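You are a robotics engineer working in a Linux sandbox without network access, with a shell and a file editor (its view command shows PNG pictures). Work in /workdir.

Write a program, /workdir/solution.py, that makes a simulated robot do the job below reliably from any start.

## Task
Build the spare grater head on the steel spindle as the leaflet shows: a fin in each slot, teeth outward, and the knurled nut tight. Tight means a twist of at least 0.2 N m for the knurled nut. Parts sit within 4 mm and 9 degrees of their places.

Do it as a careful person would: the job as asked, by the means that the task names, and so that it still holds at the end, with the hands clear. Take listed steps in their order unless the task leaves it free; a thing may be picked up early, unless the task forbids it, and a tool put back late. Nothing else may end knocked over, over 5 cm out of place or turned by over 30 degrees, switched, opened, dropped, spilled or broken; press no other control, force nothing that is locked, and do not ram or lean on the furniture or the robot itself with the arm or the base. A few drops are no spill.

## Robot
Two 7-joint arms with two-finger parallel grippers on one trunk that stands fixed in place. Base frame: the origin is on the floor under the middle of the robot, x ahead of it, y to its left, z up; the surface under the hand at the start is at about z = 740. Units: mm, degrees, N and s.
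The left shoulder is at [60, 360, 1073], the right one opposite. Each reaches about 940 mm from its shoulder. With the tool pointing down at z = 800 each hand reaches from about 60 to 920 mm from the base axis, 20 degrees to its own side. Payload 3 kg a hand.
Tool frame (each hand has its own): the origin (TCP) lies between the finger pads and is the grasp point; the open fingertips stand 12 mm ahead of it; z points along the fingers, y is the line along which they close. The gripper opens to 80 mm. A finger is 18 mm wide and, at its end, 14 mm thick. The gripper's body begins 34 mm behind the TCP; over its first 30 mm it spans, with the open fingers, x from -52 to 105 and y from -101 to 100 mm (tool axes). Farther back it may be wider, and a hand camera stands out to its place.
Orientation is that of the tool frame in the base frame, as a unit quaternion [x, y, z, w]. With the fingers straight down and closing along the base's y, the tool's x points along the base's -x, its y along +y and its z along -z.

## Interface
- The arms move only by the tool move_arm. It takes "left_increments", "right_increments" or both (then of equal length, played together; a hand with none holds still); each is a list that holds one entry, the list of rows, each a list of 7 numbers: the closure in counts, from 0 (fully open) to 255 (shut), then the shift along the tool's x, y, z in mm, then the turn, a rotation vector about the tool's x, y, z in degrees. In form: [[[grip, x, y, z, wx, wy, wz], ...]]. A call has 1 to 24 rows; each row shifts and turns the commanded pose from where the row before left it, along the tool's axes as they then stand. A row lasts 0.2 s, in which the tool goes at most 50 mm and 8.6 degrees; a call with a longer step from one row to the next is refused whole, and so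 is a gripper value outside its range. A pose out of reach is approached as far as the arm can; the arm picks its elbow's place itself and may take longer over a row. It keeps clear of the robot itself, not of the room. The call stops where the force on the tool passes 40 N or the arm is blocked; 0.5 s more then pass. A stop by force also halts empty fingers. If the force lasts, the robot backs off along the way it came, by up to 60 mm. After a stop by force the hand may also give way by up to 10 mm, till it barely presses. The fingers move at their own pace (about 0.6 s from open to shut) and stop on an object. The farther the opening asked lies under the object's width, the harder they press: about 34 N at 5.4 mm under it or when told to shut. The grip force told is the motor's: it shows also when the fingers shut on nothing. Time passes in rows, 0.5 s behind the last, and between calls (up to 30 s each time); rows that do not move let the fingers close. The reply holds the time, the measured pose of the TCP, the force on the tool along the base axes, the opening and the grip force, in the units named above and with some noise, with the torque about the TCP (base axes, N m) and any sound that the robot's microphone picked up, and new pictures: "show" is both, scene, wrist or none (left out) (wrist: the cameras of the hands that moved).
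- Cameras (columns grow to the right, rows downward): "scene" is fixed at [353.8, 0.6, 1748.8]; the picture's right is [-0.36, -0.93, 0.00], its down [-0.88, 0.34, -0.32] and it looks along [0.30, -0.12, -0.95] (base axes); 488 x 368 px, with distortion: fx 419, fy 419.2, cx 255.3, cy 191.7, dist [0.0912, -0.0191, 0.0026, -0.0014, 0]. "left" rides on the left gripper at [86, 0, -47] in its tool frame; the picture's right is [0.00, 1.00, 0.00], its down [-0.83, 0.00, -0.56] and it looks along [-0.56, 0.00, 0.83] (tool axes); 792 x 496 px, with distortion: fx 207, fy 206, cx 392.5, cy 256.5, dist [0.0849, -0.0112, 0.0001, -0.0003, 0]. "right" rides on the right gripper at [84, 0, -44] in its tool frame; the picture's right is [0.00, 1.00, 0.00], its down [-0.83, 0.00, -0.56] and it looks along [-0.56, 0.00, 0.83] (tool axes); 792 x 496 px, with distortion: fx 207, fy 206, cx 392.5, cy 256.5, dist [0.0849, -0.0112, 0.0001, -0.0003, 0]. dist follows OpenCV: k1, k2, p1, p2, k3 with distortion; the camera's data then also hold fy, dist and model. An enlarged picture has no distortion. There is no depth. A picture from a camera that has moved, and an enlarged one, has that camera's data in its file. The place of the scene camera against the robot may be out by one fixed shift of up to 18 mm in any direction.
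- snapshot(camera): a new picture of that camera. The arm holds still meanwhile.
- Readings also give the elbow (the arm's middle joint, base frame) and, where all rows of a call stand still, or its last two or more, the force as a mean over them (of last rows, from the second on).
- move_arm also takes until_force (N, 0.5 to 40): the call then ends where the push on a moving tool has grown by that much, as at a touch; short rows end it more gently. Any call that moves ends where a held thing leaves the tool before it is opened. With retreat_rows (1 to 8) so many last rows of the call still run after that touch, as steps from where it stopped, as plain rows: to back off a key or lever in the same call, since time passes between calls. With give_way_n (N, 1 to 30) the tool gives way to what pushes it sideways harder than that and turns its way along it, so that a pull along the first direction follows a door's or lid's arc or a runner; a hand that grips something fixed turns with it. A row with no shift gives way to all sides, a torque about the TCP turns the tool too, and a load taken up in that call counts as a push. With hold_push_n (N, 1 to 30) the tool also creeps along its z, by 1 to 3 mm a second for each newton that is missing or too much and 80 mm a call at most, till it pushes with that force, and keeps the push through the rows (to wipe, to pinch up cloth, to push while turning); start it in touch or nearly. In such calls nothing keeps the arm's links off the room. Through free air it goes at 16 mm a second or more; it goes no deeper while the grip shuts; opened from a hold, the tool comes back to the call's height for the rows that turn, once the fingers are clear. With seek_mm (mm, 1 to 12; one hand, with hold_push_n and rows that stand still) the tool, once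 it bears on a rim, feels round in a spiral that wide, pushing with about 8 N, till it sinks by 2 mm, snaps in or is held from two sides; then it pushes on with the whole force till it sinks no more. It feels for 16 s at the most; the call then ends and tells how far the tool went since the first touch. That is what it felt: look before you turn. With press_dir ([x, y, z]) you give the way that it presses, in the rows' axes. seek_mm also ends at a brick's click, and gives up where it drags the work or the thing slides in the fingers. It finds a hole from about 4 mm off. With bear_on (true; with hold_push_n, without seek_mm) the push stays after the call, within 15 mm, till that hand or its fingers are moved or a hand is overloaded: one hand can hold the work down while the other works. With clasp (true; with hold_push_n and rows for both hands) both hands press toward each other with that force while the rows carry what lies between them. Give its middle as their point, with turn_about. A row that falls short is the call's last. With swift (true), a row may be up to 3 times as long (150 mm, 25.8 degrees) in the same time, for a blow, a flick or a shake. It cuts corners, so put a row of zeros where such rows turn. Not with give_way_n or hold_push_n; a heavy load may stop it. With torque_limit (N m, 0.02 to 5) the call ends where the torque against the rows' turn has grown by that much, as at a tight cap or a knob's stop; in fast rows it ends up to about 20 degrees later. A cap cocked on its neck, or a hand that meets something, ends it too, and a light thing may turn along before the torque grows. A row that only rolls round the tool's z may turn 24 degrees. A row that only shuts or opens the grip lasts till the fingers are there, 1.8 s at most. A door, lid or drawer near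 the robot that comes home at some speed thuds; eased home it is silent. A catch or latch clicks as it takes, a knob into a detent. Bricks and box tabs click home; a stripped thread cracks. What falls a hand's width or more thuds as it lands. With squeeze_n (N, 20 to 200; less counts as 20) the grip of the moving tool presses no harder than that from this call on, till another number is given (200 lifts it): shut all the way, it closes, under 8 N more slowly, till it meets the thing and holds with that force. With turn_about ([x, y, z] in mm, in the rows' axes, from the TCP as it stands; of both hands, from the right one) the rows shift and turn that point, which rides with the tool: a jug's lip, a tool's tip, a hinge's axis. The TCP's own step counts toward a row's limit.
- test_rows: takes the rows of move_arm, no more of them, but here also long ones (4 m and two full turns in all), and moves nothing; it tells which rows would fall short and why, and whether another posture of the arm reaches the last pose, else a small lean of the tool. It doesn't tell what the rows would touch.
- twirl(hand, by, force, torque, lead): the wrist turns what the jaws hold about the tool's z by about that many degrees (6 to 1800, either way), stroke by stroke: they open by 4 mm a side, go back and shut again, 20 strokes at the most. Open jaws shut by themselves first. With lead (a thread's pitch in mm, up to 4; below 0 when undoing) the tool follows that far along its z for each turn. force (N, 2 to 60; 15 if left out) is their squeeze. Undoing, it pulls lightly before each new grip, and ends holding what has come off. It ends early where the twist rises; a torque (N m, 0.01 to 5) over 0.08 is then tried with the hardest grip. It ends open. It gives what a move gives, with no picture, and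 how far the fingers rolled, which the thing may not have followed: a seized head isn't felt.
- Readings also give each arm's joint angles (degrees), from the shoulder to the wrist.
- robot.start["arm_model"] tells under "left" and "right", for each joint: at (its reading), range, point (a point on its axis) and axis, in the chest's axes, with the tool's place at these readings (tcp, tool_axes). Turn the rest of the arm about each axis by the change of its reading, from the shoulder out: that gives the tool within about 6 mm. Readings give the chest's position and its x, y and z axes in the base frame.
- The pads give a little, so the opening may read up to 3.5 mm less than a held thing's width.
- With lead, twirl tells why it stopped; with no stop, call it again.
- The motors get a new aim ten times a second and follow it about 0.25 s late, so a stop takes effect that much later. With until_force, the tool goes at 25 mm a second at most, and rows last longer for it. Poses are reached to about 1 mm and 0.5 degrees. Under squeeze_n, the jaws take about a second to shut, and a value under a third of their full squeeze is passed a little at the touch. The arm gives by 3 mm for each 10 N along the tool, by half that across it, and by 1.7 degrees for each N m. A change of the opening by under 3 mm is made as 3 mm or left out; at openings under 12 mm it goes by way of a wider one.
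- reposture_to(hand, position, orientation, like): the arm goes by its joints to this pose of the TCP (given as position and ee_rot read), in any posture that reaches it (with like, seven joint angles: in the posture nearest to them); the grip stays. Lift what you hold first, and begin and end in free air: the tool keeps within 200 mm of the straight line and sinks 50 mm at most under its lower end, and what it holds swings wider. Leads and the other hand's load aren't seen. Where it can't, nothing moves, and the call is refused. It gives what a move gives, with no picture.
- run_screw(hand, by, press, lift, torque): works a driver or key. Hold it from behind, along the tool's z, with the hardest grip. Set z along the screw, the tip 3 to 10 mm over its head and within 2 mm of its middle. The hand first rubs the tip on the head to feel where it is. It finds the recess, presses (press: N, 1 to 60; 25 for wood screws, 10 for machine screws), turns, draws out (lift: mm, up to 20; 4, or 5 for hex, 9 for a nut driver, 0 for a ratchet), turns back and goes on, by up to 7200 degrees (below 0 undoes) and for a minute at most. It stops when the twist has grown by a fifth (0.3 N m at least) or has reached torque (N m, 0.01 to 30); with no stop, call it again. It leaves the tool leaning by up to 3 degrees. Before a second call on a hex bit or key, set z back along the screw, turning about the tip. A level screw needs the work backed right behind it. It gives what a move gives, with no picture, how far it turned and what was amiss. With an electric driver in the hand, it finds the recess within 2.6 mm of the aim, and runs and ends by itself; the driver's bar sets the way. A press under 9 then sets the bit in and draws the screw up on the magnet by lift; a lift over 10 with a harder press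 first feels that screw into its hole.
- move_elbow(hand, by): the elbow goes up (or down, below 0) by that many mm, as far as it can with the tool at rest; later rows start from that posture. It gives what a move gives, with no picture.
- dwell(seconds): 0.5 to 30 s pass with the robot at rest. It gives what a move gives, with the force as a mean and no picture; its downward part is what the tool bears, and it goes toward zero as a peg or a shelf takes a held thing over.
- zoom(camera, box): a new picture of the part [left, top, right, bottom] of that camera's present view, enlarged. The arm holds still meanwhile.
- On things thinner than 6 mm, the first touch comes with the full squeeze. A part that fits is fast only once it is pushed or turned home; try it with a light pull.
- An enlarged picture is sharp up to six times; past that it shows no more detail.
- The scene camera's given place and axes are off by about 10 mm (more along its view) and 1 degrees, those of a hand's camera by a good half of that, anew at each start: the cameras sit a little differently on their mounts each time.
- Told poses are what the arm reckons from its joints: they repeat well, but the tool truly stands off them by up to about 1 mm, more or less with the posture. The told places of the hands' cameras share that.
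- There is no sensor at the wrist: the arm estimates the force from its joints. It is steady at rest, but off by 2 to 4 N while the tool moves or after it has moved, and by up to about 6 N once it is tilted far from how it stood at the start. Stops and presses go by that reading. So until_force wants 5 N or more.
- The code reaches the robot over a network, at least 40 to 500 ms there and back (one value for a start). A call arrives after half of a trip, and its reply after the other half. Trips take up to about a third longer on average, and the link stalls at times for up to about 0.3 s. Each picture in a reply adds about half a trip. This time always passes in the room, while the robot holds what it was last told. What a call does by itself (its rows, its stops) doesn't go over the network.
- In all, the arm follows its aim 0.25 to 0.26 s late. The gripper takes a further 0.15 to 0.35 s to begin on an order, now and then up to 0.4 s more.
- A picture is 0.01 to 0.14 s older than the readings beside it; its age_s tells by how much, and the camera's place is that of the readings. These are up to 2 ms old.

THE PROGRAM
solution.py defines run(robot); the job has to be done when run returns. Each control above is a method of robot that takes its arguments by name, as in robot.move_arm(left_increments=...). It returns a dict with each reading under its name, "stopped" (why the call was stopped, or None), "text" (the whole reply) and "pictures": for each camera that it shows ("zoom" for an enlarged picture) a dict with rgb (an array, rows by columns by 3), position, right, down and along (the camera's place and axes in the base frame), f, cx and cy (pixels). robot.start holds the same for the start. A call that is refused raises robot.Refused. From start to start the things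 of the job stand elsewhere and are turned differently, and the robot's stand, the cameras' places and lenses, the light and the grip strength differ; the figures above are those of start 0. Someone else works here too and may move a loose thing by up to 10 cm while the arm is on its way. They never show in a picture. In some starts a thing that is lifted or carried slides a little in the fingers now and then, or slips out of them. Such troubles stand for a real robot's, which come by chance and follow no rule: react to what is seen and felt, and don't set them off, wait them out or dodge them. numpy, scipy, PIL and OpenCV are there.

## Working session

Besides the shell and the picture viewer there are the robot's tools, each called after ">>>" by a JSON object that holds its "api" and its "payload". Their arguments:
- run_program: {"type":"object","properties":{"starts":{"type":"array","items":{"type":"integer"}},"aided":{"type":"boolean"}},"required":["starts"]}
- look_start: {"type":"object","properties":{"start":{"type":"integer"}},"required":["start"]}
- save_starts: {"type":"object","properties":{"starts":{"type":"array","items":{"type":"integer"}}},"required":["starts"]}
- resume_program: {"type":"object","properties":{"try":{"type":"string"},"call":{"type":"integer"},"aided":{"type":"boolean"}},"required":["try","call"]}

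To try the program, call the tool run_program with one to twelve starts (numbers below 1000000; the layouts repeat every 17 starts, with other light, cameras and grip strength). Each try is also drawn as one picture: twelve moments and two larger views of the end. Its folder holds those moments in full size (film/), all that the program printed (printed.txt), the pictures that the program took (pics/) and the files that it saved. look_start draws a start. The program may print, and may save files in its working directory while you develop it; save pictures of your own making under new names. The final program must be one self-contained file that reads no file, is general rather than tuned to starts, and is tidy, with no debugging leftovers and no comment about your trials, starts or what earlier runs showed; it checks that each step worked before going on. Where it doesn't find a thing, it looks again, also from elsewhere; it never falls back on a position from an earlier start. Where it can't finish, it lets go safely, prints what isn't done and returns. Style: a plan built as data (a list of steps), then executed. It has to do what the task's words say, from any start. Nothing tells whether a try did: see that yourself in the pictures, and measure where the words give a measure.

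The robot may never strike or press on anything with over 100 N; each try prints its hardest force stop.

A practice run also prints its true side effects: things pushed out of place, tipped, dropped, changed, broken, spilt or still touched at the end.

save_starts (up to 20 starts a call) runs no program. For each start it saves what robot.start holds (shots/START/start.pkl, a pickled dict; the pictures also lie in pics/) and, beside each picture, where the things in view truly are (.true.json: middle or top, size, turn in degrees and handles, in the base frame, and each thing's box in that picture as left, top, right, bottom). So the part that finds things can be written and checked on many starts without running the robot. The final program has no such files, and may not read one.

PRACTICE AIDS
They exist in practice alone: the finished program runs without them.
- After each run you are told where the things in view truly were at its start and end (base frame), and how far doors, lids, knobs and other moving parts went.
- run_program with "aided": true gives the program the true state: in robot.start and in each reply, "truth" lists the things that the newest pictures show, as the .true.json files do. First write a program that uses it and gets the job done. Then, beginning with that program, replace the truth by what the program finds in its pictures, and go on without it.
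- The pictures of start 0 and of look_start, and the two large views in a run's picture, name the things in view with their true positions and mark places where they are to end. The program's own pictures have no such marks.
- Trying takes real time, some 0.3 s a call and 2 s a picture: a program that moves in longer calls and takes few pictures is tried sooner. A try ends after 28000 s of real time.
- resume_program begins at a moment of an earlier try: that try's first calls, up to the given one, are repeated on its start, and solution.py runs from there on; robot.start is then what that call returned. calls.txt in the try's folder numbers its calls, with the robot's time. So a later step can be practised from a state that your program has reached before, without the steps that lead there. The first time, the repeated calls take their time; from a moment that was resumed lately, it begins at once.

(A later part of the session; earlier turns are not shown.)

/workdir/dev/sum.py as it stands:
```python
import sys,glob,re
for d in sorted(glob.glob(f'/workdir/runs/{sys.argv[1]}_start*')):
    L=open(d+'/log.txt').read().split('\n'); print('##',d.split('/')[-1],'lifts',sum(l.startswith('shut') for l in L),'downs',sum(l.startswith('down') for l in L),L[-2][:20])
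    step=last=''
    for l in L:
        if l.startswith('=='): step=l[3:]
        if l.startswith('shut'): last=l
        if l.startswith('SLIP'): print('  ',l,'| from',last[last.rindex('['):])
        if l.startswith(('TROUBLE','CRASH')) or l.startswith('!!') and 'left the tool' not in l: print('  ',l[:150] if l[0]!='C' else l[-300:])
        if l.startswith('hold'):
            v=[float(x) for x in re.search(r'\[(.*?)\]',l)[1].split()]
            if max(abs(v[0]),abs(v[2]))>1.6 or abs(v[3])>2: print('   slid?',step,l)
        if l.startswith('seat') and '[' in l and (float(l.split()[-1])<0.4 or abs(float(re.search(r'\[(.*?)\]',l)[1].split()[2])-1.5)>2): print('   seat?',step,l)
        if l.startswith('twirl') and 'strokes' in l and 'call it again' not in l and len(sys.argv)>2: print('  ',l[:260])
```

```bash
cd /workdir; rm -rf dev/src_044; cp -r dev/src dev/src_044; cat dev/src/*.py dev/rec.py | cmp - solution.py && echo same; python3 dev/sum.py 044 | cut -c1-170
```

```text
same
## 044_start35 lifts 14 downs 19 cpu 49.40
## 044_start45 lifts 13 downs 17 cpu 39.10
## 044_start46 lifts 14 downs 21 cpu 49.29
## 044_start47 lifts 14 downs 23 cpu 48.39
   seat? put on the slotted hub seat slotted hub [-0.39 -0.44  3.51] 0.00 0.86
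## 044_start48 lifts 14 downs 36 cpu 49.82
   TROUBLE put on the nose cap: the nose cap does not go down the spindle.
   slid? put on the nose cap hold [ 0.84  0.05 -0.46 -6.08  0.03] 0.97 39.90
## 044_start49 lifts 14 downs 57 cpu 66.74
   TROUBLE put on the brass plate: the brass plate does not go down the spindle.
   slid? put on the brass plate hold [-2.86 -0.16  0.04  1.28 -0.04] 0.55 55.80
   SLIP nose cap [ 565.3 -280.   775.6] 1215.00 | from [ 565.  -280.7  755.9] 1213.30
   TROUBLE put on the nose cap: what the right hand held has slipped out.
   seat? put on the nose cap seat nose cap [-1.34  1.37 -3.6 ] 0.03 0.33
   seat? put on the nose cap seat nose cap [-1.69  1.83  0.79] 0.03 0.27
   seat? put on the nose cap seat nose cap [-1.27  1.34  8.97] 0.03 0.28
   seat? put on the nose cap seat nose cap [ 0.28  4.46 16.58] 0.03 0.21
   seat? put on the nose cap seat nose cap [ 0.47 -3.34 17.87] 0.03 0.25
   seat? put on the nose cap seat nose cap [ 0.19  2.06 26.32] 0.03 0.20
   slid? put on the red washer hold [-0.64  0.09  2.02 -0.59 -0.  ] 0.97 19.60
   TROUBLE screw the knurled nut tight: the knurled nut is not where it was.
   seat? screw the knurled nut tight seat knurled nut [0.48 3.62 3.46] 0.03 0.00
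   seat? screw the knurled nut tight seat knurled nut [ 1.36 -1.94  3.47] 0.03 0.00
   seat? screw the knurled nut tight seat knurled nut [ 2.37 -0.73  6.17] 0.03 0.00
## 044_start51 lifts 14 downs 17 cpu 44.35
## 044_start52 lifts 14 downs 21 cpu 49.29
## 044_start54 lifts 13 downs 15 cpu 37.18
## 044_start55 lifts 13 downs 14 cpu 40.65
## 044_start56 lifts 14 downs 17 cpu 59.24
   SLIP slotted hub [ 606.1 -310.   776.5] 207.00 | from [ 605.5 -309.8  756.2] 205.40
   TROUBLE put on the slotted hub: what the right hand held has slipped out.
   seat? put on the slotted hub seat slotted hub [0.23 1.97 0.99] 9.59 0.00
   seat? put on the slotted hub seat slotted hub [-0.59  0.65  5.52] 46.08 0.00
   seat? put on the slotted hub seat slotted hub [-1.01 -0.03  9.58] 33.88 0.00
   seat? put on the slotted hub seat slotted hub [ 1.4   0.17 13.23] 21.83 0.00
   seat? put on the slotted hub seat slotted hub [-2.34 -0.79 18.21] 65.09 0.00
   seat? put on the slotted hub seat slotted hub [ 2.03 -1.61 24.23] 20.32 0.00
## 044_start57 lifts 13 downs 17 cpu 38.94
```

```bash
cd /workdir; awk '/== put on the brass/{f=1} /== put on the slotted/{f=0} f' runs/044_start49/log.txt | grep -v 'settle\|^at \|peaks\|^survey\|elbow\|rejected' | cut -c1-130; echo; awk '/== put on the nose cap/{f=1} /== put on the red/{f=0} f' runs/044_start48/log.txt | grep -v 'settle\|^at \|peaks\|^survey\|elbow\|rejected' | cut -c1-130
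```

```text
== put on the brass plate
chose the brass plate left [ 708.23  111.48  765.77 -125.     38.  ] clear 10 of 59 strain 0.84
found brass plate [709.79 108.77 759.68] -0.00 1.00
shut 56.80 23.70 [ -2.05  -0.01   7.94  37.94 125.02] [708.  106.2 767.3] 162.30
chose the spindle left [ 681.9   -45.84  825.4  -165.     37.94] clear 10 of 4 strain 0.92
tip [ 0.69 -0.66  1.23] 0.79
hold [-1.23 -0.06  0.28 -0.43 -0.  ] 0.97 56.60
down [ 0.  0. -0.] [0.34 0.39] 83.37 True [-0.5, -1.3, 0.9]
down [ 0.7  0.  -0. ] [0.44 0.69] 83.77 True [-0.8, -0.8, 1.5]
down [ 0.35  0.61 -0.  ] [0.44 0.59] 83.27 True [-0.1, -2.1, 0.1]
down [-0.35  0.61 -0.  ] [-0.14  0.99] 82.68 True [-0.4, -1.5, 1.3]
down [-0.7  0.  -0. ] [-0.34  0.09] 82.58 True [0.7, -2.1, 1.1]
down [-0.35 -0.61 -0.  ] [-0.34 -0.41] 82.88 True [-0.6, -2.0, 2.2]
down [ 0.35 -0.61 -0.  ] [ 0.14 -0.21] 82.87 True [-0.1, -1.7, 0.1]
down [ 1.4  0.  -0. ] [ 0.96 -0.13] 83.78 True [-5.3, -1.1, 0.3]
down [ 1.21  0.7  -0.  ] [1.05 0.72] 83.07 True [-4.4, -1.0, 0.4]
down [ 0.7   1.21 -0.  ] [0.67 1.29] 83.08 True [-2.3, -3.0, 0.7]
down [ 0.   1.4 -0. ] [0.38 1.08] 82.28 True [-0.7, -0.8, 1.6]
down [-0.7   1.21 -0.  ] [-0.26  0.57] 82.50 True [-0.5, -2.7, 1.2]
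down [-1.21  0.7  -0.  ] [-1.26  0.49] 82.48 True [-0.1, -0.6, 2.0]
down [-1.4  0.  -0. ] [-0.94  0.19] 82.48 True [2.7, -1.6, 0.6]
down [-1.21 -0.7  -0.  ] [-0.84 -0.29] 82.58 True [1.2, 0.6, 1.7]
down [-0.7  -1.21 -0.  ] [ 0.16 -0.69] 83.48 True [-0.3, 1.6, -0.4]
down [-0.  -1.4 -0. ] [ 0.66 -0.59] 83.68 True [-0.4, 1.4, 0.1]
down [ 0.7  -1.21 -0.  ] [ 0.84 -0.89] 83.68 True [-4.5, 2.6, 1.2]
down [ 1.21 -0.7  -0.  ] [ 0.94 -0.71] 83.48 True [-0.1, -1.7, -0.9]
TROUBLE put on the brass plate: the brass plate does not go down the spindle.
recover right [ 590.4  -334.3  1100.      0.46    0.23] 80.00 False
recover left [ 685.4   -48.4   918.1  -164.84   37.46] 55.80 True
chose the spindle left [ 682.74  -45.68  826.4  -165.     37.51] clear 16 of 4 strain 0.91
tip [ 1.94 -1.38  0.81] 0.53
hold [-2.86 -0.16  0.04  1.28 -0.04] 0.55 55.80
down [ 0.  0. -0.] [0.26 0.22] 128.12 True [-1.7, -2.7, 0.3]
down [ 0.7  0.  -0. ] [0.76 0.02] 128.62 True [-0.4, -1.8, 0.6]
down [ 0.35  0.61 -0.  ] [0.66 0.62] 128.22 True [-0.7, -2.1, 1.2]
down [-0.35  0.61 -0.  ] [-0.64  0.64] 127.63 True [-1.1, -3.1, -1.1]
down [-0.7  0.  -0. ] [-1.54  0.54] 92.53 True [-0.3, -1.9, -0.4]
down [ 0.  0. -0.] [ 1.14 -0.05] 82.62 True [0.0, -1.4, 0.6]
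down [-0.35  0.61 -0.  ] [-0.56  0.96] 77.52 True [-0.8, -2.0, 0.4]
chose a view of the spindle left [ 620.61  -64.3   937.28 -160.     12.  ] clear 16 of 50 strain 0.83
seat brass plate [ 0.42 -0.1   1.41] 0.03 0.99

== put on the nose cap
chose the nose cap right [ 738.  -296.   754.5  -25.     0. ] clear 10 of 61 strain 0.84
found nose cap [ 735.87 -294.96  740.98] -0.00 0.93
shut 40.10 23.90 [-0.01 -0.04 14.02  0.05 24.96] [ 735.9 -294.9  755.2] 773.90
chose the spindle right [686.41 -46.1  882.5   30.     0.05] clear 16 of 21 strain 0.86
tip [-1.1   1.    0.16] 0.68
hold [ 0.35 -0.01  0.07 -0.25  0.01] 0.96 40.10
down [ 0.  0. -0.] [ 0.69 -0.24] 133.17 True [-0.5, -1.1, 0.7]
down [ 0.7  0.  -0. ] [0.79 0.46] 132.47 True [-0.4, -1.2, 0.6]
down [ 0.35  0.61 -0.  ] [1.29 1.06] 131.67 True [-1.1, -1.9, -0.6]
down [-0.35  0.61 -0.  ] [-0.11  0.86] 131.27 True [-1.4, -0.9, 0.1]
down [-0.7  0.  -0. ] [0.09 0.86] 131.07 True [-1.2, -0.8, -1.7]
down [-0.35 -0.61 -0.  ] [-0.11 -0.74] 131.37 True [-1.7, -1.8, -0.3]
down [ 0.35 -0.61 -0.  ] [ 0.19 -0.04] 131.57 True [-1.5, -0.7, 0.2]
down [ 1.4  0.  -0. ] [1.19 0.66] 131.37 True [-2.0, -1.7, -0.1]
down [ 1.21  0.7  -0.  ] [1.19 1.06] 131.47 True [-1.4, -0.3, -0.1]
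down [ 0.7   1.21 -0.  ] [0.89 1.26] 131.67 True [-2.0, -0.8, 0.8]
down [ 0.   1.4 -0. ] [0.09 1.76] 131.27 True [-0.5, -0.9, 0.8]
down [-0.7   1.21 -0.  ] [-0.21  1.46] 131.37 True [-1.0, -1.5, 1.7]
down [-1.21  0.7  -0.  ] [-0.71  0.86] 131.07 True [-1.2, -0.9, 0.0]
down [-1.4  0.  -0. ] [-0.62  0.88] 130.87 True [-0.3, -1.8, -0.1]
down [-1.21 -0.7  -0.  ] [-0.31  0.36] 131.17 True [0.1, -2.4, -0.2]
down [-0.7  -1.21 -0.  ] [-0.01 -0.24] 131.47 True [-1.5, -1.5, 2.1]
down [-0.  -1.4 -0. ] [ 0.08 -1.62] 131.37 True [-1.5, 0.4, -0.3]
down [ 0.7  -1.21 -0.  ] [ 0.79 -0.54] 131.37 True [-0.8, -0.6, 1.1]
down [ 1.21 -0.7  -0.  ] [ 1.39 -0.24] 130.37 True [-1.3, -1.3, -1.2]
TROUBLE put on the nose cap: the nose cap does not go down the spindle.
recover right [686.9  -45.4  922.5   30.27   0.17] 39.90 True
recover left [ 469.6   370.8  1099.4    -0.23   -0.34] 8.10 False
chose the spindle right [686.66 -45.95 882.57  30.    -0.2 ] clear 16 of 21 strain 0.86
tip [-1.38  0.94  0.33] 0.65
hold [ 0.84  0.05 -0.46 -6.08  0.03] 0.97 39.90
down [ 0.  0. -0.] [ 0.63 -0.1 ] 128.42 False [-1.7, -1.2, 3.1]
chose a view of the spindle right [703.02  40.4  948.43  80.     0.  ] clear 16 of 46 strain 0.94
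seat nose cap [-1.1   0.96  0.95] 0.10 0.96
```

>>> {"api": "run_program", "payload": {"starts": [58,59,60,61,62,63,64,65,66,67,68,69]}}

```text
start 58: the program ran to its end; ended at 1506 s after 1032 calls; force stops 0; side effects: none; picture: runs/045_start58/film.png
truly, at the start (base frame, mm): brass back plate middle [819.0, 17.0, 760.0], turned 3.0 degrees; slotted hub middle [687.0, -353.0, 747.0], turned 97.0 degrees; toothed fin middle [528.0, 63.0, 772.0], turned -166.0 degrees; toothed fin middle [537.0, 26.0, 772.0], turned -166.0 degrees; toothed fin middle [547.0, -11.0, 772.0], turned -166.0 degrees; toothed fin middle [556.0, -48.0, 772.0], turned -166.0 degrees; toothed fin middle [565.0, -85.0, 772.0], turned -166.0 degrees; toothed fin middle [575.0, -122.0, 772.0], turned -166.0 degrees; toothed fin middle [584.0, -158.0, 772.0], turned -166.0 degrees; toothed fin middle [593.0, -195.0, 772.0], turned -166.0 degrees; nose cap middle [775.0, -236.0, 749.0], turned -135.0 degrees; fibre washer middle [745.0, 14.0, 759.0], turned 3.0 degrees; knurled nut middle [600.0, -269.0, 750.0], turned -121.0 degrees; perforated sleeve middle [645.0, 235.0, 769.0], turned 0.0 degrees; drain disc middle [775.0, 190.0, 755.0], turned 0.0 degrees; steel spindle middle [735.0, -95.0, 825.0], turned -90.0 degrees
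truly, at the end (base frame, mm): brass back plate middle [735.0, -95.0, 810.0], turned -63.0 degrees; slotted hub middle [735.0, -95.0, 819.0], turned -97.0 degrees; toothed fin middle [736.0, -72.0, 844.0], turned 83.0 degrees; toothed fin middle [749.0, -114.0, 844.0], turned -53.0 degrees; toothed fin middle [719.0, -111.0, 844.0], turned -142.0 degrees; toothed fin middle [722.0, -76.0, 844.0], turned 128.0 degrees; toothed fin middle [753.0, -81.0, 844.0], turned 38.0 degrees; toothed fin middle [734.0, -119.0, 844.0], turned -97.0 degrees; toothed fin middle [712.0, -94.0, 844.0], turned 173.0 degrees; toothed fin middle [758.0, -98.0, 844.0], turned -8.0 degrees; nose cap middle [735.0, -95.0, 877.0], turned -86.0 degrees; fibre washer middle [735.0, -95.0, 887.0], turned -45.0 degrees; knurled nut middle [735.0, -95.0, 898.0], turned 91.0 degrees; steel cup middle [605.0, 345.0, 757.0], turned 0.0 degrees; perforated sleeve middle [645.0, 235.0, 769.0], turned 0.0 degrees; steel spindle middle [735.0, -95.0, 825.0], turned -96.0 degrees
Could not put on the nose cap: the nose cap does not go down the spindle.
Could not screw the knurled nut tight: what the right hand held has slipped out.
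Could not screw the knurled nut tight: what the right hand held has slipped out.
The grater head is built.

start 59: the program ran to its end; ended at 1331 s after 773 calls; force stops 0; side effects: none; picture: runs/045_start59/film.png
truly, at the start (base frame, mm): brass back plate middle [760.0, 43.0, 760.0], turned -19.0 degrees; slotted hub middle [541.0, -273.0, 747.0], turned -91.0 degrees; toothed fin middle [534.0, 116.0, 772.0], turned 176.0 degrees; toothed fin middle [531.0, 78.0, 772.0], turned 176.0 degrees; toothed fin middle [528.0, 40.0, 772.0], turned 176.0 degrees; toothed fin middle [525.0, 2.0, 772.0], turned 176.0 degrees; toothed fin middle [522.0, -35.0, 772.0], turned 176.0 degrees; toothed fin middle [520.0, -73.0, 772.0], turned 176.0 degrees; toothed fin middle [517.0, -111.0, 772.0], turned 176.0 degrees; toothed fin middle [514.0, -149.0, 772.0], turned 176.0 degrees; nose cap middle [634.0, -272.0, 749.0], turned -139.0 degrees; fibre washer middle [689.0, 67.0, 759.0], turned -19.0 degrees; knurled nut middle [760.0, -147.0, 750.0], turned 18.0 degrees; perforated sleeve middle [595.0, 235.0, 769.0], turned 0.0 degrees; drain disc middle [725.0, 190.0, 755.0], turned 0.0 degrees; steel cup middle [555.0, 345.0, 757.0], turned 0.0 degrees
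truly, at the end (base frame, mm): brass back plate middle [685.0, -95.0, 810.0], turned -60.0 degrees; slotted hub middle [685.0, -95.0, 819.0], turned 81.0 degrees; toothed fin middle [688.0, -72.0, 844.0], turned 81.0 degrees; toothed fin middle [707.0, -100.0, 844.0], turned -9.0 degrees; toothed fin middle [681.0, -117.0, 844.0], turned -99.0 degrees; toothed fin middle [662.0, -92.0, 844.0], turned 171.0 degrees; toothed fin middle [699.0, -113.0, 844.0], turned -54.0 degrees; toothed fin middle [667.0, -109.0, 844.0], turned -144.0 degrees; toothed fin middle [670.0, -77.0, 844.0], turned 126.0 degrees; toothed fin middle [704.0, -82.0, 844.0], turned 36.0 degrees; nose cap middle [685.0, -95.0, 877.0], turned 121.0 degrees; fibre washer middle [685.0, -96.0, 887.0], turned -142.0 degrees; knurled nut middle [685.0, -95.0, 898.0], turned -75.0 degrees; steel cup middle [555.0, 345.0, 757.0], turned 0.0 degrees; perforated sleeve middle [595.0, 235.0, 769.0], turned 0.0 degrees; steel spindle middle [685.0, -95.0, 825.0], turned -96.0 degrees
Could not make room round the knurled nut: what the right hand held has slipped out.
Could not make room round the knurled nut: the knurled nut is not where it was.
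Could not put on the red washer: the spindle's end is not where it was.
The grater head is built.

start 60: the program ran to its end; ended at 1018 s after 766 calls; force stops 0; side effects: none; picture: runs/045_start60/film.png
truly, at the start (base frame, mm): brass back plate middle [862.0, 104.0, 760.0], turned -11.0 degrees; slotted hub middle [564.0, -212.0, 747.0], turned -70.0 degrees; toothed fin middle [704.0, 15.0, 772.0], turned 167.0 degrees; toothed fin middle [695.0, -22.0, 772.0], turned 167.0 degrees; toothed fin middle [686.0, -59.0, 772.0], turned 167.0 degrees; toothed fin middle [678.0, -96.0, 772.0], turned 167.0 degrees; toothed fin middle [669.0, -133.0, 772.0], turned 167.0 degrees; toothed fin middle [661.0, -170.0, 772.0], turned 167.0 degrees; toothed fin middle [652.0, -207.0, 772.0], turned 167.0 degrees; toothed fin middle [644.0, -244.0, 772.0], turned 167.0 degrees; nose cap middle [850.0, -280.0, 749.0], turned -51.0 degrees; fibre washer middle [788.0, 118.0, 759.0], turned -11.0 degrees; knurled nut middle [840.0, -166.0, 750.0], turned -159.0 degrees; perforated sleeve middle [695.0, 285.0, 769.0], turned 0.0 degrees; steel spindle middle [785.0, -45.0, 825.0], turned -90.0 degrees; washer rest middle [828.0, 110.0, 749.0], turned -101.0 degrees
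truly, at the end (base frame, mm): brass back plate middle [785.0, -45.0, 810.0], turned -19.0 degrees; slotted hub middle [785.0, -45.0, 819.0], turned -6.0 degrees; toothed fin middle [781.0, -68.0, 844.0], turned -96.0 degrees; toothed fin middle [762.0, -41.0, 844.0], turned 174.0 degrees; toothed fin middle [790.0, -22.0, 844.0], turned 84.0 degrees; toothed fin middle [809.0, -46.0, 844.0], turned -6.0 degrees; toothed fin middle [766.0, -58.0, 844.0], turned -141.0 degrees; toothed fin middle [771.0, -27.0, 844.0], turned 129.0 degrees; toothed fin middle [803.0, -30.0, 844.0], turned 39.0 degrees; toothed fin middle [801.0, -62.0, 844.0], turned -51.0 degrees; nose cap middle [785.0, -45.0, 877.0], turned -47.0 degrees; fibre washer middle [785.0, -45.0, 887.0], turned -27.0 degrees; knurled nut middle [785.0, -45.0, 898.0], turned -178.0 degrees; steel cup middle [655.0, 395.0, 757.0], turned 0.0 degrees; perforated sleeve middle [695.0, 285.0, 769.0], turned 0.0 degrees; fin holder middle [679.0, -118.0, 747.0], turned -103.0 degrees
The grater head is built.

start 61: the program ran to its end; ended at 4372 s after 2881 calls; force stops 0; side effects: none; picture: runs/045_start61/film.png
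truly, at the start (base frame, mm): brass back plate middle [647.0, 137.0, 760.0], turned -1.0 degrees; slotted hub middle [623.0, -174.0, 747.0], turned 94.0 degrees; toothed fin middle [508.0, 51.0, 772.0], turned 177.0 degrees; toothed fin middle [505.0, 13.0, 772.0], turned 177.0 degrees; toothed fin middle [503.0, -25.0, 772.0], turned 177.0 degrees; toothed fin middle [501.0, -63.0, 772.0], turned 177.0 degrees; toothed fin middle [498.0, -101.0, 772.0], turned 177.0 degrees; toothed fin middle [496.0, -139.0, 772.0], turned 177.0 degrees; toothed fin middle [494.0, -177.0, 772.0], turned 177.0 degrees; toothed fin middle [492.0, -214.0, 772.0], turned 177.0 degrees; nose cap middle [394.0, 47.0, 749.0], turned -104.0 degrees; fibre washer middle [572.0, 138.0, 759.0], turned -1.0 degrees; knurled nut middle [579.0, 54.0, 750.0], turned 94.0 degrees; steel spindle middle [635.0, -45.0, 825.0], turned -90.0 degrees; washer rest middle [612.0, 137.0, 749.0], turned -91.0 degrees; perforated sleeve middle [545.0, 285.0, 769.0], turned 0.0 degrees
truly, at the end (base frame, mm): brass back plate middle [635.0, -46.0, 810.0], turned -180.0 degrees; slotted hub middle [635.0, -45.0, 819.0], turned 84.0 degrees; toothed fin middle [637.0, -23.0, 844.0], turned 84.0 degrees; toothed fin middle [631.0, -68.0, 844.0], turned -96.0 degrees; toothed fin middle [612.0, -43.0, 844.0], turned 174.0 degrees; toothed fin middle [651.0, -62.0, 844.0], turned -51.0 degrees; toothed fin middle [658.0, -47.0, 844.0], turned -6.0 degrees; toothed fin middle [616.0, -58.0, 844.0], turned -141.0 degrees; toothed fin middle [620.0, -28.0, 844.0], turned 129.0 degrees; toothed fin middle [651.0, -29.0, 844.0], turned 39.0 degrees; nose cap middle [635.0, -45.0, 877.0], turned -59.0 degrees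; fibre washer middle [635.0, -46.0, 887.0], turned -26.0 degrees; knurled nut middle [635.0, -45.0, 898.0], turned 153.0 degrees; perforated sleeve middle [545.0, 285.0, 769.0], turned 0.0 degrees; steel cup middle [505.0, 395.0, 757.0], turned 0.0 degrees; head leaflet middle [880.0, -237.0, 873.0], turned -89.0 degrees
Could not put a fin in the slot at 270 degrees: what the right hand held has slipped out.
Could not put a fin in the slot at 45 degrees: the fin does not go into its slot.
Could not put a fin in the slot at 45 degrees: the fin does not go into its slot.
Could not put a fin in the slot at 45 degrees: the fin does not go into its slot.
Could not put a fin in the slot at 45 degrees: the fin does not go into its slot.
Could not put a fin in the slot at 45 degrees: the fin does not go into its slot.
Could not put a fin in the slot at 45 degrees: the fin does not go into its slot.
Could not put a fin in the slot at 45 degrees: the fin does not go into its slot.
Could not put a fin in the slot at 45 degrees: the fin does not go into its slot.
Could not put a fin in the slot at 45 degrees: what the left hand held has slipped out.
Could not put on the nose cap: what the right hand held has slipped out.
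The grater head is built.

start 62: the program ran to its end; ended at 2165 s after 1282 calls; force stops 0; side effects: none; picture: runs/045_start62/film.png
truly, at the start (base frame, mm): brass back plate middle [624.0, 126.0, 760.0], turned 24.0 degrees; slotted hub middle [767.0, 67.0, 747.0], turned -98.0 degrees; toothed fin middle [547.0, -40.0, 772.0], turned -170.0 degrees; toothed fin middle [554.0, -77.0, 772.0], turned -170.0 degrees; toothed fin middle [561.0, -115.0, 772.0], turned -170.0 degrees; toothed fin middle [568.0, -152.0, 772.0], turned -170.0 degrees; toothed fin middle [574.0, -189.0, 772.0], turned -170.0 degrees; toothed fin middle [581.0, -227.0, 772.0], turned -170.0 degrees; toothed fin middle [588.0, -264.0, 772.0], turned -170.0 degrees; toothed fin middle [595.0, -302.0, 772.0], turned -170.0 degrees; nose cap middle [697.0, -162.0, 749.0], turned -12.0 degrees; fibre washer middle [556.0, 96.0, 759.0], turned 24.0 degrees; knurled nut middle [601.0, -369.0, 750.0], turned 163.0 degrees; steel spindle middle [685.0, -45.0, 825.0], turned -90.0 degrees; washer rest middle [592.0, 112.0, 749.0], turned -66.0 degrees; fin holder middle [577.0, -170.0, 747.0], turned -80.0 degrees
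truly, at the end (base frame, mm): brass back plate middle [685.0, -45.0, 810.0], turned -27.0 degrees; slotted hub middle [685.0, -45.0, 819.0], turned -89.0 degrees; toothed fin middle [683.0, -22.0, 844.0], turned 90.0 degrees; toothed fin middle [669.0, -62.0, 844.0], turned -135.0 degrees; toothed fin middle [653.0, -94.0, 750.0], turned 2.0 degrees; toothed fin middle [668.0, -29.0, 844.0], turned 136.0 degrees; toothed fin middle [701.0, -28.0, 844.0], turned 46.0 degrees; toothed fin middle [687.0, -69.0, 844.0], turned -89.0 degrees; toothed fin middle [660.0, -44.0, 844.0], turned -179.0 degrees; toothed fin middle [708.0, -44.0, 845.0], turned -1.0 degrees; nose cap middle [697.0, -162.0, 749.0], turned -12.0 degrees; fibre washer middle [556.0, 96.0, 759.0], turned 24.0 degrees; knurled nut middle [601.0, -369.0, 750.0], turned 163.0 degrees; steel cup middle [555.0, 395.0, 757.0], turned 0.0 degrees; perforated sleeve middle [595.0, 285.0, 769.0], turned 0.0 degrees; fin holder middle [578.0, -174.0, 747.0], turned -80.0 degrees
Could not put a fin in the slot at 225 degrees: what the right hand held has slipped out.
Could not put a fin in the slot at 315 degrees: there is no clear way to draw a part out.
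Could not put a fin in the slot at 315 degrees: there is no clear way to draw a part out.
Could not put a fin in the slot at 315 degrees: there is no clear way to draw a part out.
Could not put a fin in the slot at 315 degrees: there is no clear way to draw a part out.
Could not put a fin in the slot at 315 degrees: there is no clear way to draw a part out.
Could not put a fin in the slot at 315 degrees: there is no clear way to draw a part out.
Could not put a fin in the slot at 315 degrees: there is no clear way to draw a part out.
Could not put a fin in the slot at 315 degrees: there is no clear way to draw a part out.
Could not put a fin in the slot at 315 degrees: there is no clear way to draw a part out.
Could not put a fin in the slot at 315 degrees: there is no clear way to draw a part out.
Could not put a fin in the slot at 315 degrees: there is no clear way to draw a part out.
Could not put a fin in the slot at 315 degrees: there is no clear way to draw a part out.
Not done: put a fin in the slot at 315 degrees; put on the nose cap; put on the red washer; screw the knurled nut tight; take the hands away

start 63: the program ran to its end; ended at 4347 s after 3298 calls; force stops 0; side effects: none; picture: runs/045_start63/film.png
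truly, at the start (base frame, mm): brass back plate middle [713.0, 46.0, 760.0], turned -14.0 degrees; slotted hub middle [395.0, -85.0, 747.0], turned 36.0 degrees; toothed fin middle [501.0, 38.0, 772.0], turned -179.0 degrees; toothed fin middle [502.0, 0.0, 772.0], turned -179.0 degrees; toothed fin middle [502.0, -38.0, 772.0], turned -179.0 degrees; toothed fin middle [503.0, -76.0, 772.0], turned -179.0 degrees; toothed fin middle [503.0, -114.0, 772.0], turned -179.0 degrees; toothed fin middle [504.0, -152.0, 772.0], turned -179.0 degrees; toothed fin middle [504.0, -190.0, 772.0], turned -179.0 degrees; toothed fin middle [505.0, -228.0, 772.0], turned -179.0 degrees; nose cap middle [381.0, -218.0, 749.0], turned 28.0 degrees; fibre washer middle [641.0, 64.0, 759.0], turned -14.0 degrees; knurled nut middle [651.0, -206.0, 750.0], turned 141.0 degrees; steel spindle middle [635.0, -95.0, 825.0], turned -90.0 degrees; head leaflet middle [806.0, -300.0, 873.0], turned -89.0 degrees; perforated sleeve middle [545.0, 235.0, 769.0], turned 0.0 degrees
truly, at the end (base frame, mm): brass back plate middle [636.0, -95.0, 810.0], turned -156.0 degrees; slotted hub middle [635.0, -95.0, 819.0], turned 2.0 degrees; toothed fin middle [634.0, -72.0, 844.0], turned 92.0 degrees; toothed fin middle [618.0, -79.0, 844.0], turned 138.0 degrees; toothed fin middle [651.0, -79.0, 844.0], turned 46.0 degrees; toothed fin middle [634.0, -118.0, 844.0], turned -88.0 degrees; toothed fin middle [610.0, -98.0, 844.0], turned -178.0 degrees; toothed fin middle [567.0, -95.0, 755.0], turned -178.0 degrees; toothed fin middle [565.0, -89.0, 741.0], turned -95.0 degrees; toothed fin middle [660.0, -96.0, 844.0], turned 3.0 degrees; nose cap middle [381.0, -218.0, 749.0], turned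 28.0 degrees; fibre washer middle [641.0, 64.0, 759.0], turned -14.0 degrees; knurled nut middle [601.0, -331.0, 750.0], turned 136.0 degrees; head leaflet middle [806.0, -300.0, 873.0], turned -89.0 degrees; steel cup middle [505.0, 345.0, 757.0], turned 0.0 degrees; perforated sleeve middle [545.0, 235.0, 769.0], turned 0.0 degrees
Could not put a fin in the slot at 180 degrees: the fin does not go into its slot.
Could not put a fin in the slot at 180 degrees: the fin does not go into its slot.
Could not put a fin in the slot at 180 degrees: the fin does not go into its slot.
Could not put a fin in the slot at 180 degrees: the fin does not go into its slot.
Could not put a fin in the slot at 180 degrees: the fin does not go into its slot.
Could not put a fin in the slot at 180 degrees: the fin does not go into its slot.
Could not put a fin in the slot at 180 degrees: the check did not show it done.
Could not put a fin in the slot at 180 degrees: the fin does not go into its slot.
Could not put a fin in the slot at 180 degrees: the check did not show it done.
Could not put a fin in the slot at 225 degrees: there is no clear way to draw a part out.
Could not put a fin in the slot at 225 degrees: there is no clear way to draw a part out.
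Could not put a fin in the slot at 225 degrees: there is no clear way to draw a part out.
Could not put a fin in the slot at 225 degrees: there is no clear way to draw a part out.
Could not put a fin in the slot at 225 degrees: there is no clear way to draw a part out.
Could not put a fin in the slot at 225 degrees: there is no clear way to draw a part out.
Could not put a fin in the slot at 225 degrees: there is no clear way to draw a part out.
Could not put a fin in the slot at 225 degrees: there is no clear way to draw a part out.
Could not put a fin in the slot at 225 degrees: there is no clear way to draw a part out.
Could not put a fin in the slot at 225 degrees: there is no clear way to draw a part out.
Could not put a fin in the slot at 225 degrees: there is no clear way to draw a part out.
Could not put a fin in the slot at 225 degrees: there is no clear way to draw a part out.
Not done: put a fin in the slot at 225 degrees; put a fin in the slot at 315 degrees; put on the nose cap; put on the red washer; screw the knurled nut tight; take the hands away

start 64: the program ran to its end; ended at 1409 s after 838 calls; force stops 0; side effects: none; picture: runs/045_start64/film.png
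truly, at the start (base frame, mm): brass back plate middle [697.0, 17.0, 760.0], turned 2.0 degrees; slotted hub middle [653.0, -267.0, 747.0], turned 150.0 degrees; toothed fin middle [485.0, -12.0, 772.0], turned 175.0 degrees; toothed fin middle [482.0, -50.0, 772.0], turned 175.0 degrees; toothed fin middle [479.0, -88.0, 772.0], turned 175.0 degrees; toothed fin middle [476.0, -126.0, 772.0], turned 175.0 degrees; toothed fin middle [473.0, -164.0, 772.0], turned 175.0 degrees; toothed fin middle [470.0, -202.0, 772.0], turned 175.0 degrees; toothed fin middle [467.0, -239.0, 772.0], turned 175.0 degrees; toothed fin middle [464.0, -277.0, 772.0], turned 175.0 degrees; nose cap middle [733.0, -142.0, 749.0], turned 122.0 degrees; fibre washer middle [622.0, 15.0, 759.0], turned 2.0 degrees; knurled nut middle [763.0, -61.0, 750.0], turned -20.0 degrees; perforated sleeve middle [545.0, 185.0, 769.0], turned 0.0 degrees; steel spindle middle [635.0, -145.0, 825.0], turned -90.0 degrees; steel cup middle [505.0, 295.0, 757.0], turned 0.0 degrees
truly, at the end (base frame, mm): brass back plate middle [635.0, -145.0, 810.0], turned -152.0 degrees; slotted hub middle [635.0, -145.0, 819.0], turned -8.0 degrees; toothed fin middle [638.0, -122.0, 844.0], turned 82.0 degrees; toothed fin middle [650.0, -163.0, 844.0], turned -53.0 degrees; toothed fin middle [615.0, -158.0, 844.0], turned -143.0 degrees; toothed fin middle [621.0, -127.0, 844.0], turned 127.0 degrees; toothed fin middle [655.0, -133.0, 844.0], turned 37.0 degrees; toothed fin middle [634.0, -168.0, 844.0], turned -98.0 degrees; toothed fin middle [612.0, -144.0, 844.0], turned 172.0 degrees; toothed fin middle [658.0, -148.0, 844.0], turned -8.0 degrees; nose cap middle [636.0, -145.0, 877.0], turned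 -70.0 degrees; fibre washer middle [636.0, -145.0, 887.0], turned -42.0 degrees; knurled nut middle [635.0, -145.0, 898.0], turned 102.0 degrees; steel spindle middle [635.0, -145.0, 825.0], turned -96.0 degrees; steel cup middle [505.0, 295.0, 757.0], turned 0.0 degrees; perforated sleeve middle [545.0, 185.0, 769.0], turned 0.0 degrees
Could not screw the knurled nut tight: the fingers did not shut on the part.
Could not screw the knurled nut tight: what the right hand held has slipped out.
Could not screw the knurled nut tight: what the right hand held has slipped out.
The grater head is built.

start 65: the program ran to its end; ended at 1032 s after 730 calls; force stops 0; side effects: none; picture: runs/045_start65/film.png
truly, at the start (base frame, mm): brass back plate middle [749.0, 96.0, 760.0], turned -12.0 degrees; slotted hub middle [713.0, -170.0, 747.0], turned -41.0 degrees; toothed fin middle [575.0, 31.0, 772.0], turned 172.0 degrees; toothed fin middle [569.0, -7.0, 772.0], turned 172.0 degrees; toothed fin middle [564.0, -45.0, 772.0], turned 172.0 degrees; toothed fin middle [558.0, -82.0, 772.0], turned 172.0 degrees; toothed fin middle [552.0, -120.0, 772.0], turned 172.0 degrees; toothed fin middle [547.0, -157.0, 772.0], turned 172.0 degrees; toothed fin middle [541.0, -195.0, 772.0], turned 172.0 degrees; toothed fin middle [536.0, -233.0, 772.0], turned 172.0 degrees; nose cap middle [736.0, -294.0, 749.0], turned 160.0 degrees; fibre washer middle [676.0, 111.0, 759.0], turned -12.0 degrees; knurled nut middle [656.0, -306.0, 750.0], turned 106.0 degrees; perforated sleeve middle [595.0, 285.0, 769.0], turned 0.0 degrees; steel spindle middle [685.0, -45.0, 825.0], turned -90.0 degrees; fin holder middle [562.0, -102.0, 747.0],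 turned -98.0 degrees
truly, at the end (base frame, mm): brass back plate middle [685.0, -45.0, 810.0], turned -43.0 degrees; slotted hub middle [685.0, -45.0, 819.0], turned -96.0 degrees; toothed fin middle [686.0, -22.0, 844.0], turned 84.0 degrees; toothed fin middle [700.0, -63.0, 844.0], turned -51.0 degrees; toothed fin middle [667.0, -60.0, 844.0], turned -141.0 degrees; toothed fin middle [670.0, -27.0, 844.0], turned 129.0 degrees; toothed fin middle [703.0, -30.0, 844.0], turned 39.0 degrees; toothed fin middle [681.0, -68.0, 844.0], turned -96.0 degrees; toothed fin middle [662.0, -44.0, 844.0], turned 174.0 degrees; toothed fin middle [708.0, -46.0, 844.0], turned -6.0 degrees; nose cap middle [686.0, -45.0, 877.0], turned -146.0 degrees; fibre washer middle [686.0, -45.0, 887.0], turned -31.0 degrees; knurled nut middle [685.0, -45.0, 898.0], turned 3.0 degrees; steel cup middle [555.0, 395.0, 757.0], turned 0.0 degrees; perforated sleeve middle [595.0, 285.0, 769.0], turned 0.0 degrees; steel spindle middle [685.0, -45.0, 825.0], turned -96.0 degrees
The grater head is built.

start 66: the program ran to its end; ended at 1673 s after 1021 calls; force stops 0; side effects: none; picture: runs/045_start66/film.png
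truly, at the start (base frame, mm): brass back plate middle [709.0, 110.0, 760.0], turned 18.0 degrees; slotted hub middle [666.0, -194.0, 747.0], turned -129.0 degrees; toothed fin middle [538.0, 104.0, 772.0], turned 176.0 degrees; toothed fin middle [535.0, 67.0, 772.0], turned 176.0 degrees; toothed fin middle [533.0, 29.0, 772.0], turned 176.0 degrees; toothed fin middle [530.0, -9.0, 772.0], turned 176.0 degrees; toothed fin middle [528.0, -47.0, 772.0], turned 176.0 degrees; toothed fin middle [525.0, -85.0, 772.0], turned 176.0 degrees; toothed fin middle [523.0, -123.0, 772.0], turned 176.0 degrees; toothed fin middle [520.0, -161.0, 772.0], turned 176.0 degrees; nose cap middle [565.0, -281.0, 749.0], turned -45.0 degrees; fibre washer middle [638.0, 86.0, 759.0], turned 18.0 degrees; knurled nut middle [709.0, -275.0, 750.0], turned 68.0 degrees; perforated sleeve middle [595.0, 285.0, 769.0], turned 0.0 degrees; drain disc middle [725.0, 240.0, 755.0], turned 0.0 degrees; steel cup middle [555.0, 395.0, 757.0], turned 0.0 degrees
truly, at the end (base frame, mm): brass back plate middle [685.0, -45.0, 810.0], turned -144.0 degrees; slotted hub middle [685.0, -45.0, 819.0], turned -93.0 degrees; toothed fin middle [684.0, -22.0, 844.0], turned 87.0 degrees; toothed fin middle [682.0, -68.0, 844.0], turned -93.0 degrees; toothed fin middle [662.0, -45.0, 844.0], turned 177.0 degrees; toothed fin middle [708.0, -44.0, 844.0], turned -3.0 degrees; toothed fin middle [667.0, -59.0, 844.0], turned -138.0 degrees; toothed fin middle [668.0, -29.0, 844.0], turned 132.0 degrees; toothed fin middle [701.0, -28.0, 844.0], turned 42.0 degrees; toothed fin middle [698.0, -63.0, 844.0], turned -48.0 degrees; nose cap middle [686.0, -45.0, 877.0], turned -141.0 degrees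; fibre washer middle [685.0, -45.0, 887.0], turned 119.0 degrees; knurled nut middle [685.0, -45.0, 898.0], turned 155.0 degrees; steel cup middle [555.0, 395.0, 757.0], turned 0.0 degrees; perforated sleeve middle [595.0, 285.0, 769.0], turned 0.0 degrees; steel spindle middle [685.0, -45.0, 825.0], turned -94.0 degrees
The grater head is built.

start 67: the program ran to its end; ended at 991 s after 720 calls; force stops 0; side effects: none; picture: runs/045_start67/film.png
truly, at the start (base frame, mm): brass back plate middle [831.0, 70.0, 760.0], turned -18.0 degrees; slotted hub middle [767.0, -222.0, 747.0], turned 175.0 degrees; toothed fin middle [658.0, 53.0, 772.0], turned 174.0 degrees; toothed fin middle [654.0, 15.0, 772.0], turned 174.0 degrees; toothed fin middle [650.0, -22.0, 772.0], turned 174.0 degrees; toothed fin middle [646.0, -60.0, 772.0], turned 174.0 degrees; toothed fin middle [642.0, -98.0, 772.0], turned 174.0 degrees; toothed fin middle [637.0, -136.0, 772.0], turned 174.0 degrees; toothed fin middle [633.0, -173.0, 772.0], turned 174.0 degrees; toothed fin middle [629.0, -211.0, 772.0], turned 174.0 degrees; nose cap middle [822.0, -146.0, 749.0], turned 66.0 degrees; fibre washer middle [760.0, 93.0, 759.0], turned -18.0 degrees; knurled nut middle [562.0, -97.0, 750.0], turned 38.0 degrees; perforated sleeve middle [695.0, 285.0, 769.0], turned 0.0 degrees; steel spindle middle [785.0, -45.0, 825.0], turned -90.0 degrees; fin holder middle [650.0, -80.0, 747.0], turned -96.0 degrees
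truly, at the end (base frame, mm): brass back plate middle [785.0, -45.0, 810.0], turned 1.0 degrees; slotted hub middle [785.0, -45.0, 819.0], turned 83.0 degrees; toothed fin middle [783.0, -68.0, 844.0], turned -97.0 degrees; toothed fin middle [762.0, -41.0, 844.0], turned 173.0 degrees; toothed fin middle [786.0, -22.0, 844.0], turned 83.0 degrees; toothed fin middle [808.0, -50.0, 844.0], turned -7.0 degrees; toothed fin middle [766.0, -58.0, 844.0], turned -142.0 degrees; toothed fin middle [770.0, -28.0, 844.0], turned 128.0 degrees; toothed fin middle [804.0, -33.0, 844.0], turned 38.0 degrees; toothed fin middle [799.0, -63.0, 844.0], turned -52.0 degrees; nose cap middle [785.0, -45.0, 877.0], turned 109.0 degrees; fibre washer middle [785.0, -45.0, 887.0], turned -39.0 degrees; knurled nut middle [785.0, -45.0, 898.0], turned -88.0 degrees; steel cup middle [655.0, 395.0, 757.0], turned 0.0 degrees; perforated sleeve middle [695.0, 285.0, 769.0], turned 0.0 degrees; fin holder middle [650.0, -82.0, 747.0], turned -96.0 degrees
The grater head is built.

start 68: the program ran to its end; ended at 1152 s after 814 calls; force stops 0; side effects: none; picture: runs/045_start68/film.png
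truly, at the start (base frame, mm): brass back plate middle [775.0, 92.0, 760.0], turned 1.0 degrees; slotted hub middle [469.0, -91.0, 747.0], turned -175.0 degrees; toothed fin middle [596.0, 67.0, 772.0], turned 178.0 degrees; toothed fin middle [595.0, 29.0, 772.0], turned 178.0 degrees; toothed fin middle [593.0, -9.0, 772.0], turned 178.0 degrees; toothed fin middle [591.0, -47.0, 772.0], turned 178.0 degrees; toothed fin middle [590.0, -85.0, 772.0], turned 178.0 degrees; toothed fin middle [588.0, -123.0, 772.0], turned 178.0 degrees; toothed fin middle [587.0, -161.0, 772.0], turned 178.0 degrees; toothed fin middle [585.0, -199.0, 772.0], turned 178.0 degrees; nose cap middle [817.0, 2.0, 749.0], turned -125.0 degrees; fibre washer middle [700.0, 91.0, 759.0], turned 1.0 degrees; knurled nut middle [821.0, -291.0, 750.0], turned -31.0 degrees; perforated sleeve middle [645.0, 285.0, 769.0], turned 0.0 degrees; fin holder middle [597.0, -66.0, 747.0], turned -92.0 degrees; steel spindle middle [735.0, -45.0, 825.0], turned -90.0 degrees
truly, at the end (base frame, mm): brass back plate middle [734.0, -45.0, 810.0], turned 95.0 degrees; slotted hub middle [735.0, -45.0, 819.0], turned -5.0 degrees; toothed fin middle [735.0, -22.0, 844.0], turned 85.0 degrees; toothed fin middle [750.0, -62.0, 844.0], turned -51.0 degrees; toothed fin middle [717.0, -60.0, 844.0], turned -140.0 degrees; toothed fin middle [719.0, -28.0, 844.0], turned 130.0 degrees; toothed fin middle [751.0, -29.0, 844.0], turned 40.0 degrees; toothed fin middle [733.0, -68.0, 844.0], turned -96.0 degrees; toothed fin middle [712.0, -45.0, 844.0], turned 175.0 degrees; toothed fin middle [758.0, -45.0, 844.0], turned -5.0 degrees; nose cap middle [735.0, -45.0, 877.0], turned 38.0 degrees;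 fibre washer middle [735.0, -45.0, 887.0], turned -18.0 degrees; knurled nut middle [735.0, -45.0, 898.0], turned -174.0 degrees; steel cup middle [605.0, 395.0, 757.0], turned 0.0 degrees; perforated sleeve middle [645.0, 285.0, 769.0], turned 0.0 degrees; steel spindle middle [735.0, -45.0, 825.0], turned -96.0 degrees
The grater head is built.

start 69: the program ran to its end; ended at 949 s after 668 calls; force stops 0; side effects: none; picture: runs/045_start69/film.png
truly, at the start (base frame, mm): brass back plate middle [606.0, 74.0, 760.0], turned 10.0 degrees; slotted hub middle [699.0, -168.0, 747.0], turned 116.0 degrees; toothed fin middle [528.0, -59.0, 772.0], turned 178.0 degrees; toothed fin middle [527.0, -97.0, 772.0], turned 178.0 degrees; toothed fin middle [526.0, -135.0, 772.0], turned 178.0 degrees; toothed fin middle [525.0, -173.0, 772.0], turned 178.0 degrees; toothed fin middle [524.0, -211.0, 772.0], turned 178.0 degrees; toothed fin middle [523.0, -249.0, 772.0], turned 178.0 degrees; toothed fin middle [522.0, -287.0, 772.0], turned 178.0 degrees; toothed fin middle [521.0, -325.0, 772.0], turned 178.0 degrees; nose cap middle [398.0, -33.0, 749.0], turned -46.0 degrees; fibre washer middle [532.0, 61.0, 759.0], turned 10.0 degrees; knurled nut middle [683.0, -246.0, 750.0], turned -114.0 degrees; steel spindle middle [635.0, -95.0, 825.0], turned -90.0 degrees; washer rest middle [571.0, 68.0, 749.0], turned -80.0 degrees; perforated sleeve middle [545.0, 235.0, 769.0], turned 0.0 degrees
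truly, at the end (base frame, mm): brass back plate middle [635.0, -96.0, 810.0], turned -172.0 degrees; slotted hub middle [635.0, -95.0, 819.0], turned -96.0 degrees; toothed fin middle [638.0, -73.0, 844.0], turned 83.0 degrees; toothed fin middle [651.0, -112.0, 844.0], turned -51.0 degrees; toothed fin middle [617.0, -110.0, 844.0], turned -141.0 degrees; toothed fin middle [620.0, -78.0, 844.0], turned 129.0 degrees; toothed fin middle [652.0, -80.0, 844.0], turned 39.0 degrees; toothed fin middle [634.0, -119.0, 844.0], turned -96.0 degrees; toothed fin middle [612.0, -91.0, 844.0], turned 174.0 degrees; toothed fin middle [658.0, -96.0, 844.0], turned -6.0 degrees; nose cap middle [635.0, -95.0, 877.0], turned 133.0 degrees; fibre washer middle [635.0, -95.0, 887.0], turned 18.0 degrees; knurled nut middle [635.0, -95.0, 898.0], turned -77.0 degrees; steel cup middle [505.0, 345.0, 757.0], turned 0.0 degrees; perforated sleeve middle [545.0, 235.0, 769.0], turned 0.0 degrees; steel spindle middle [635.0, -95.0, 825.0], turned -96.0 degrees
The grater head is built.
```

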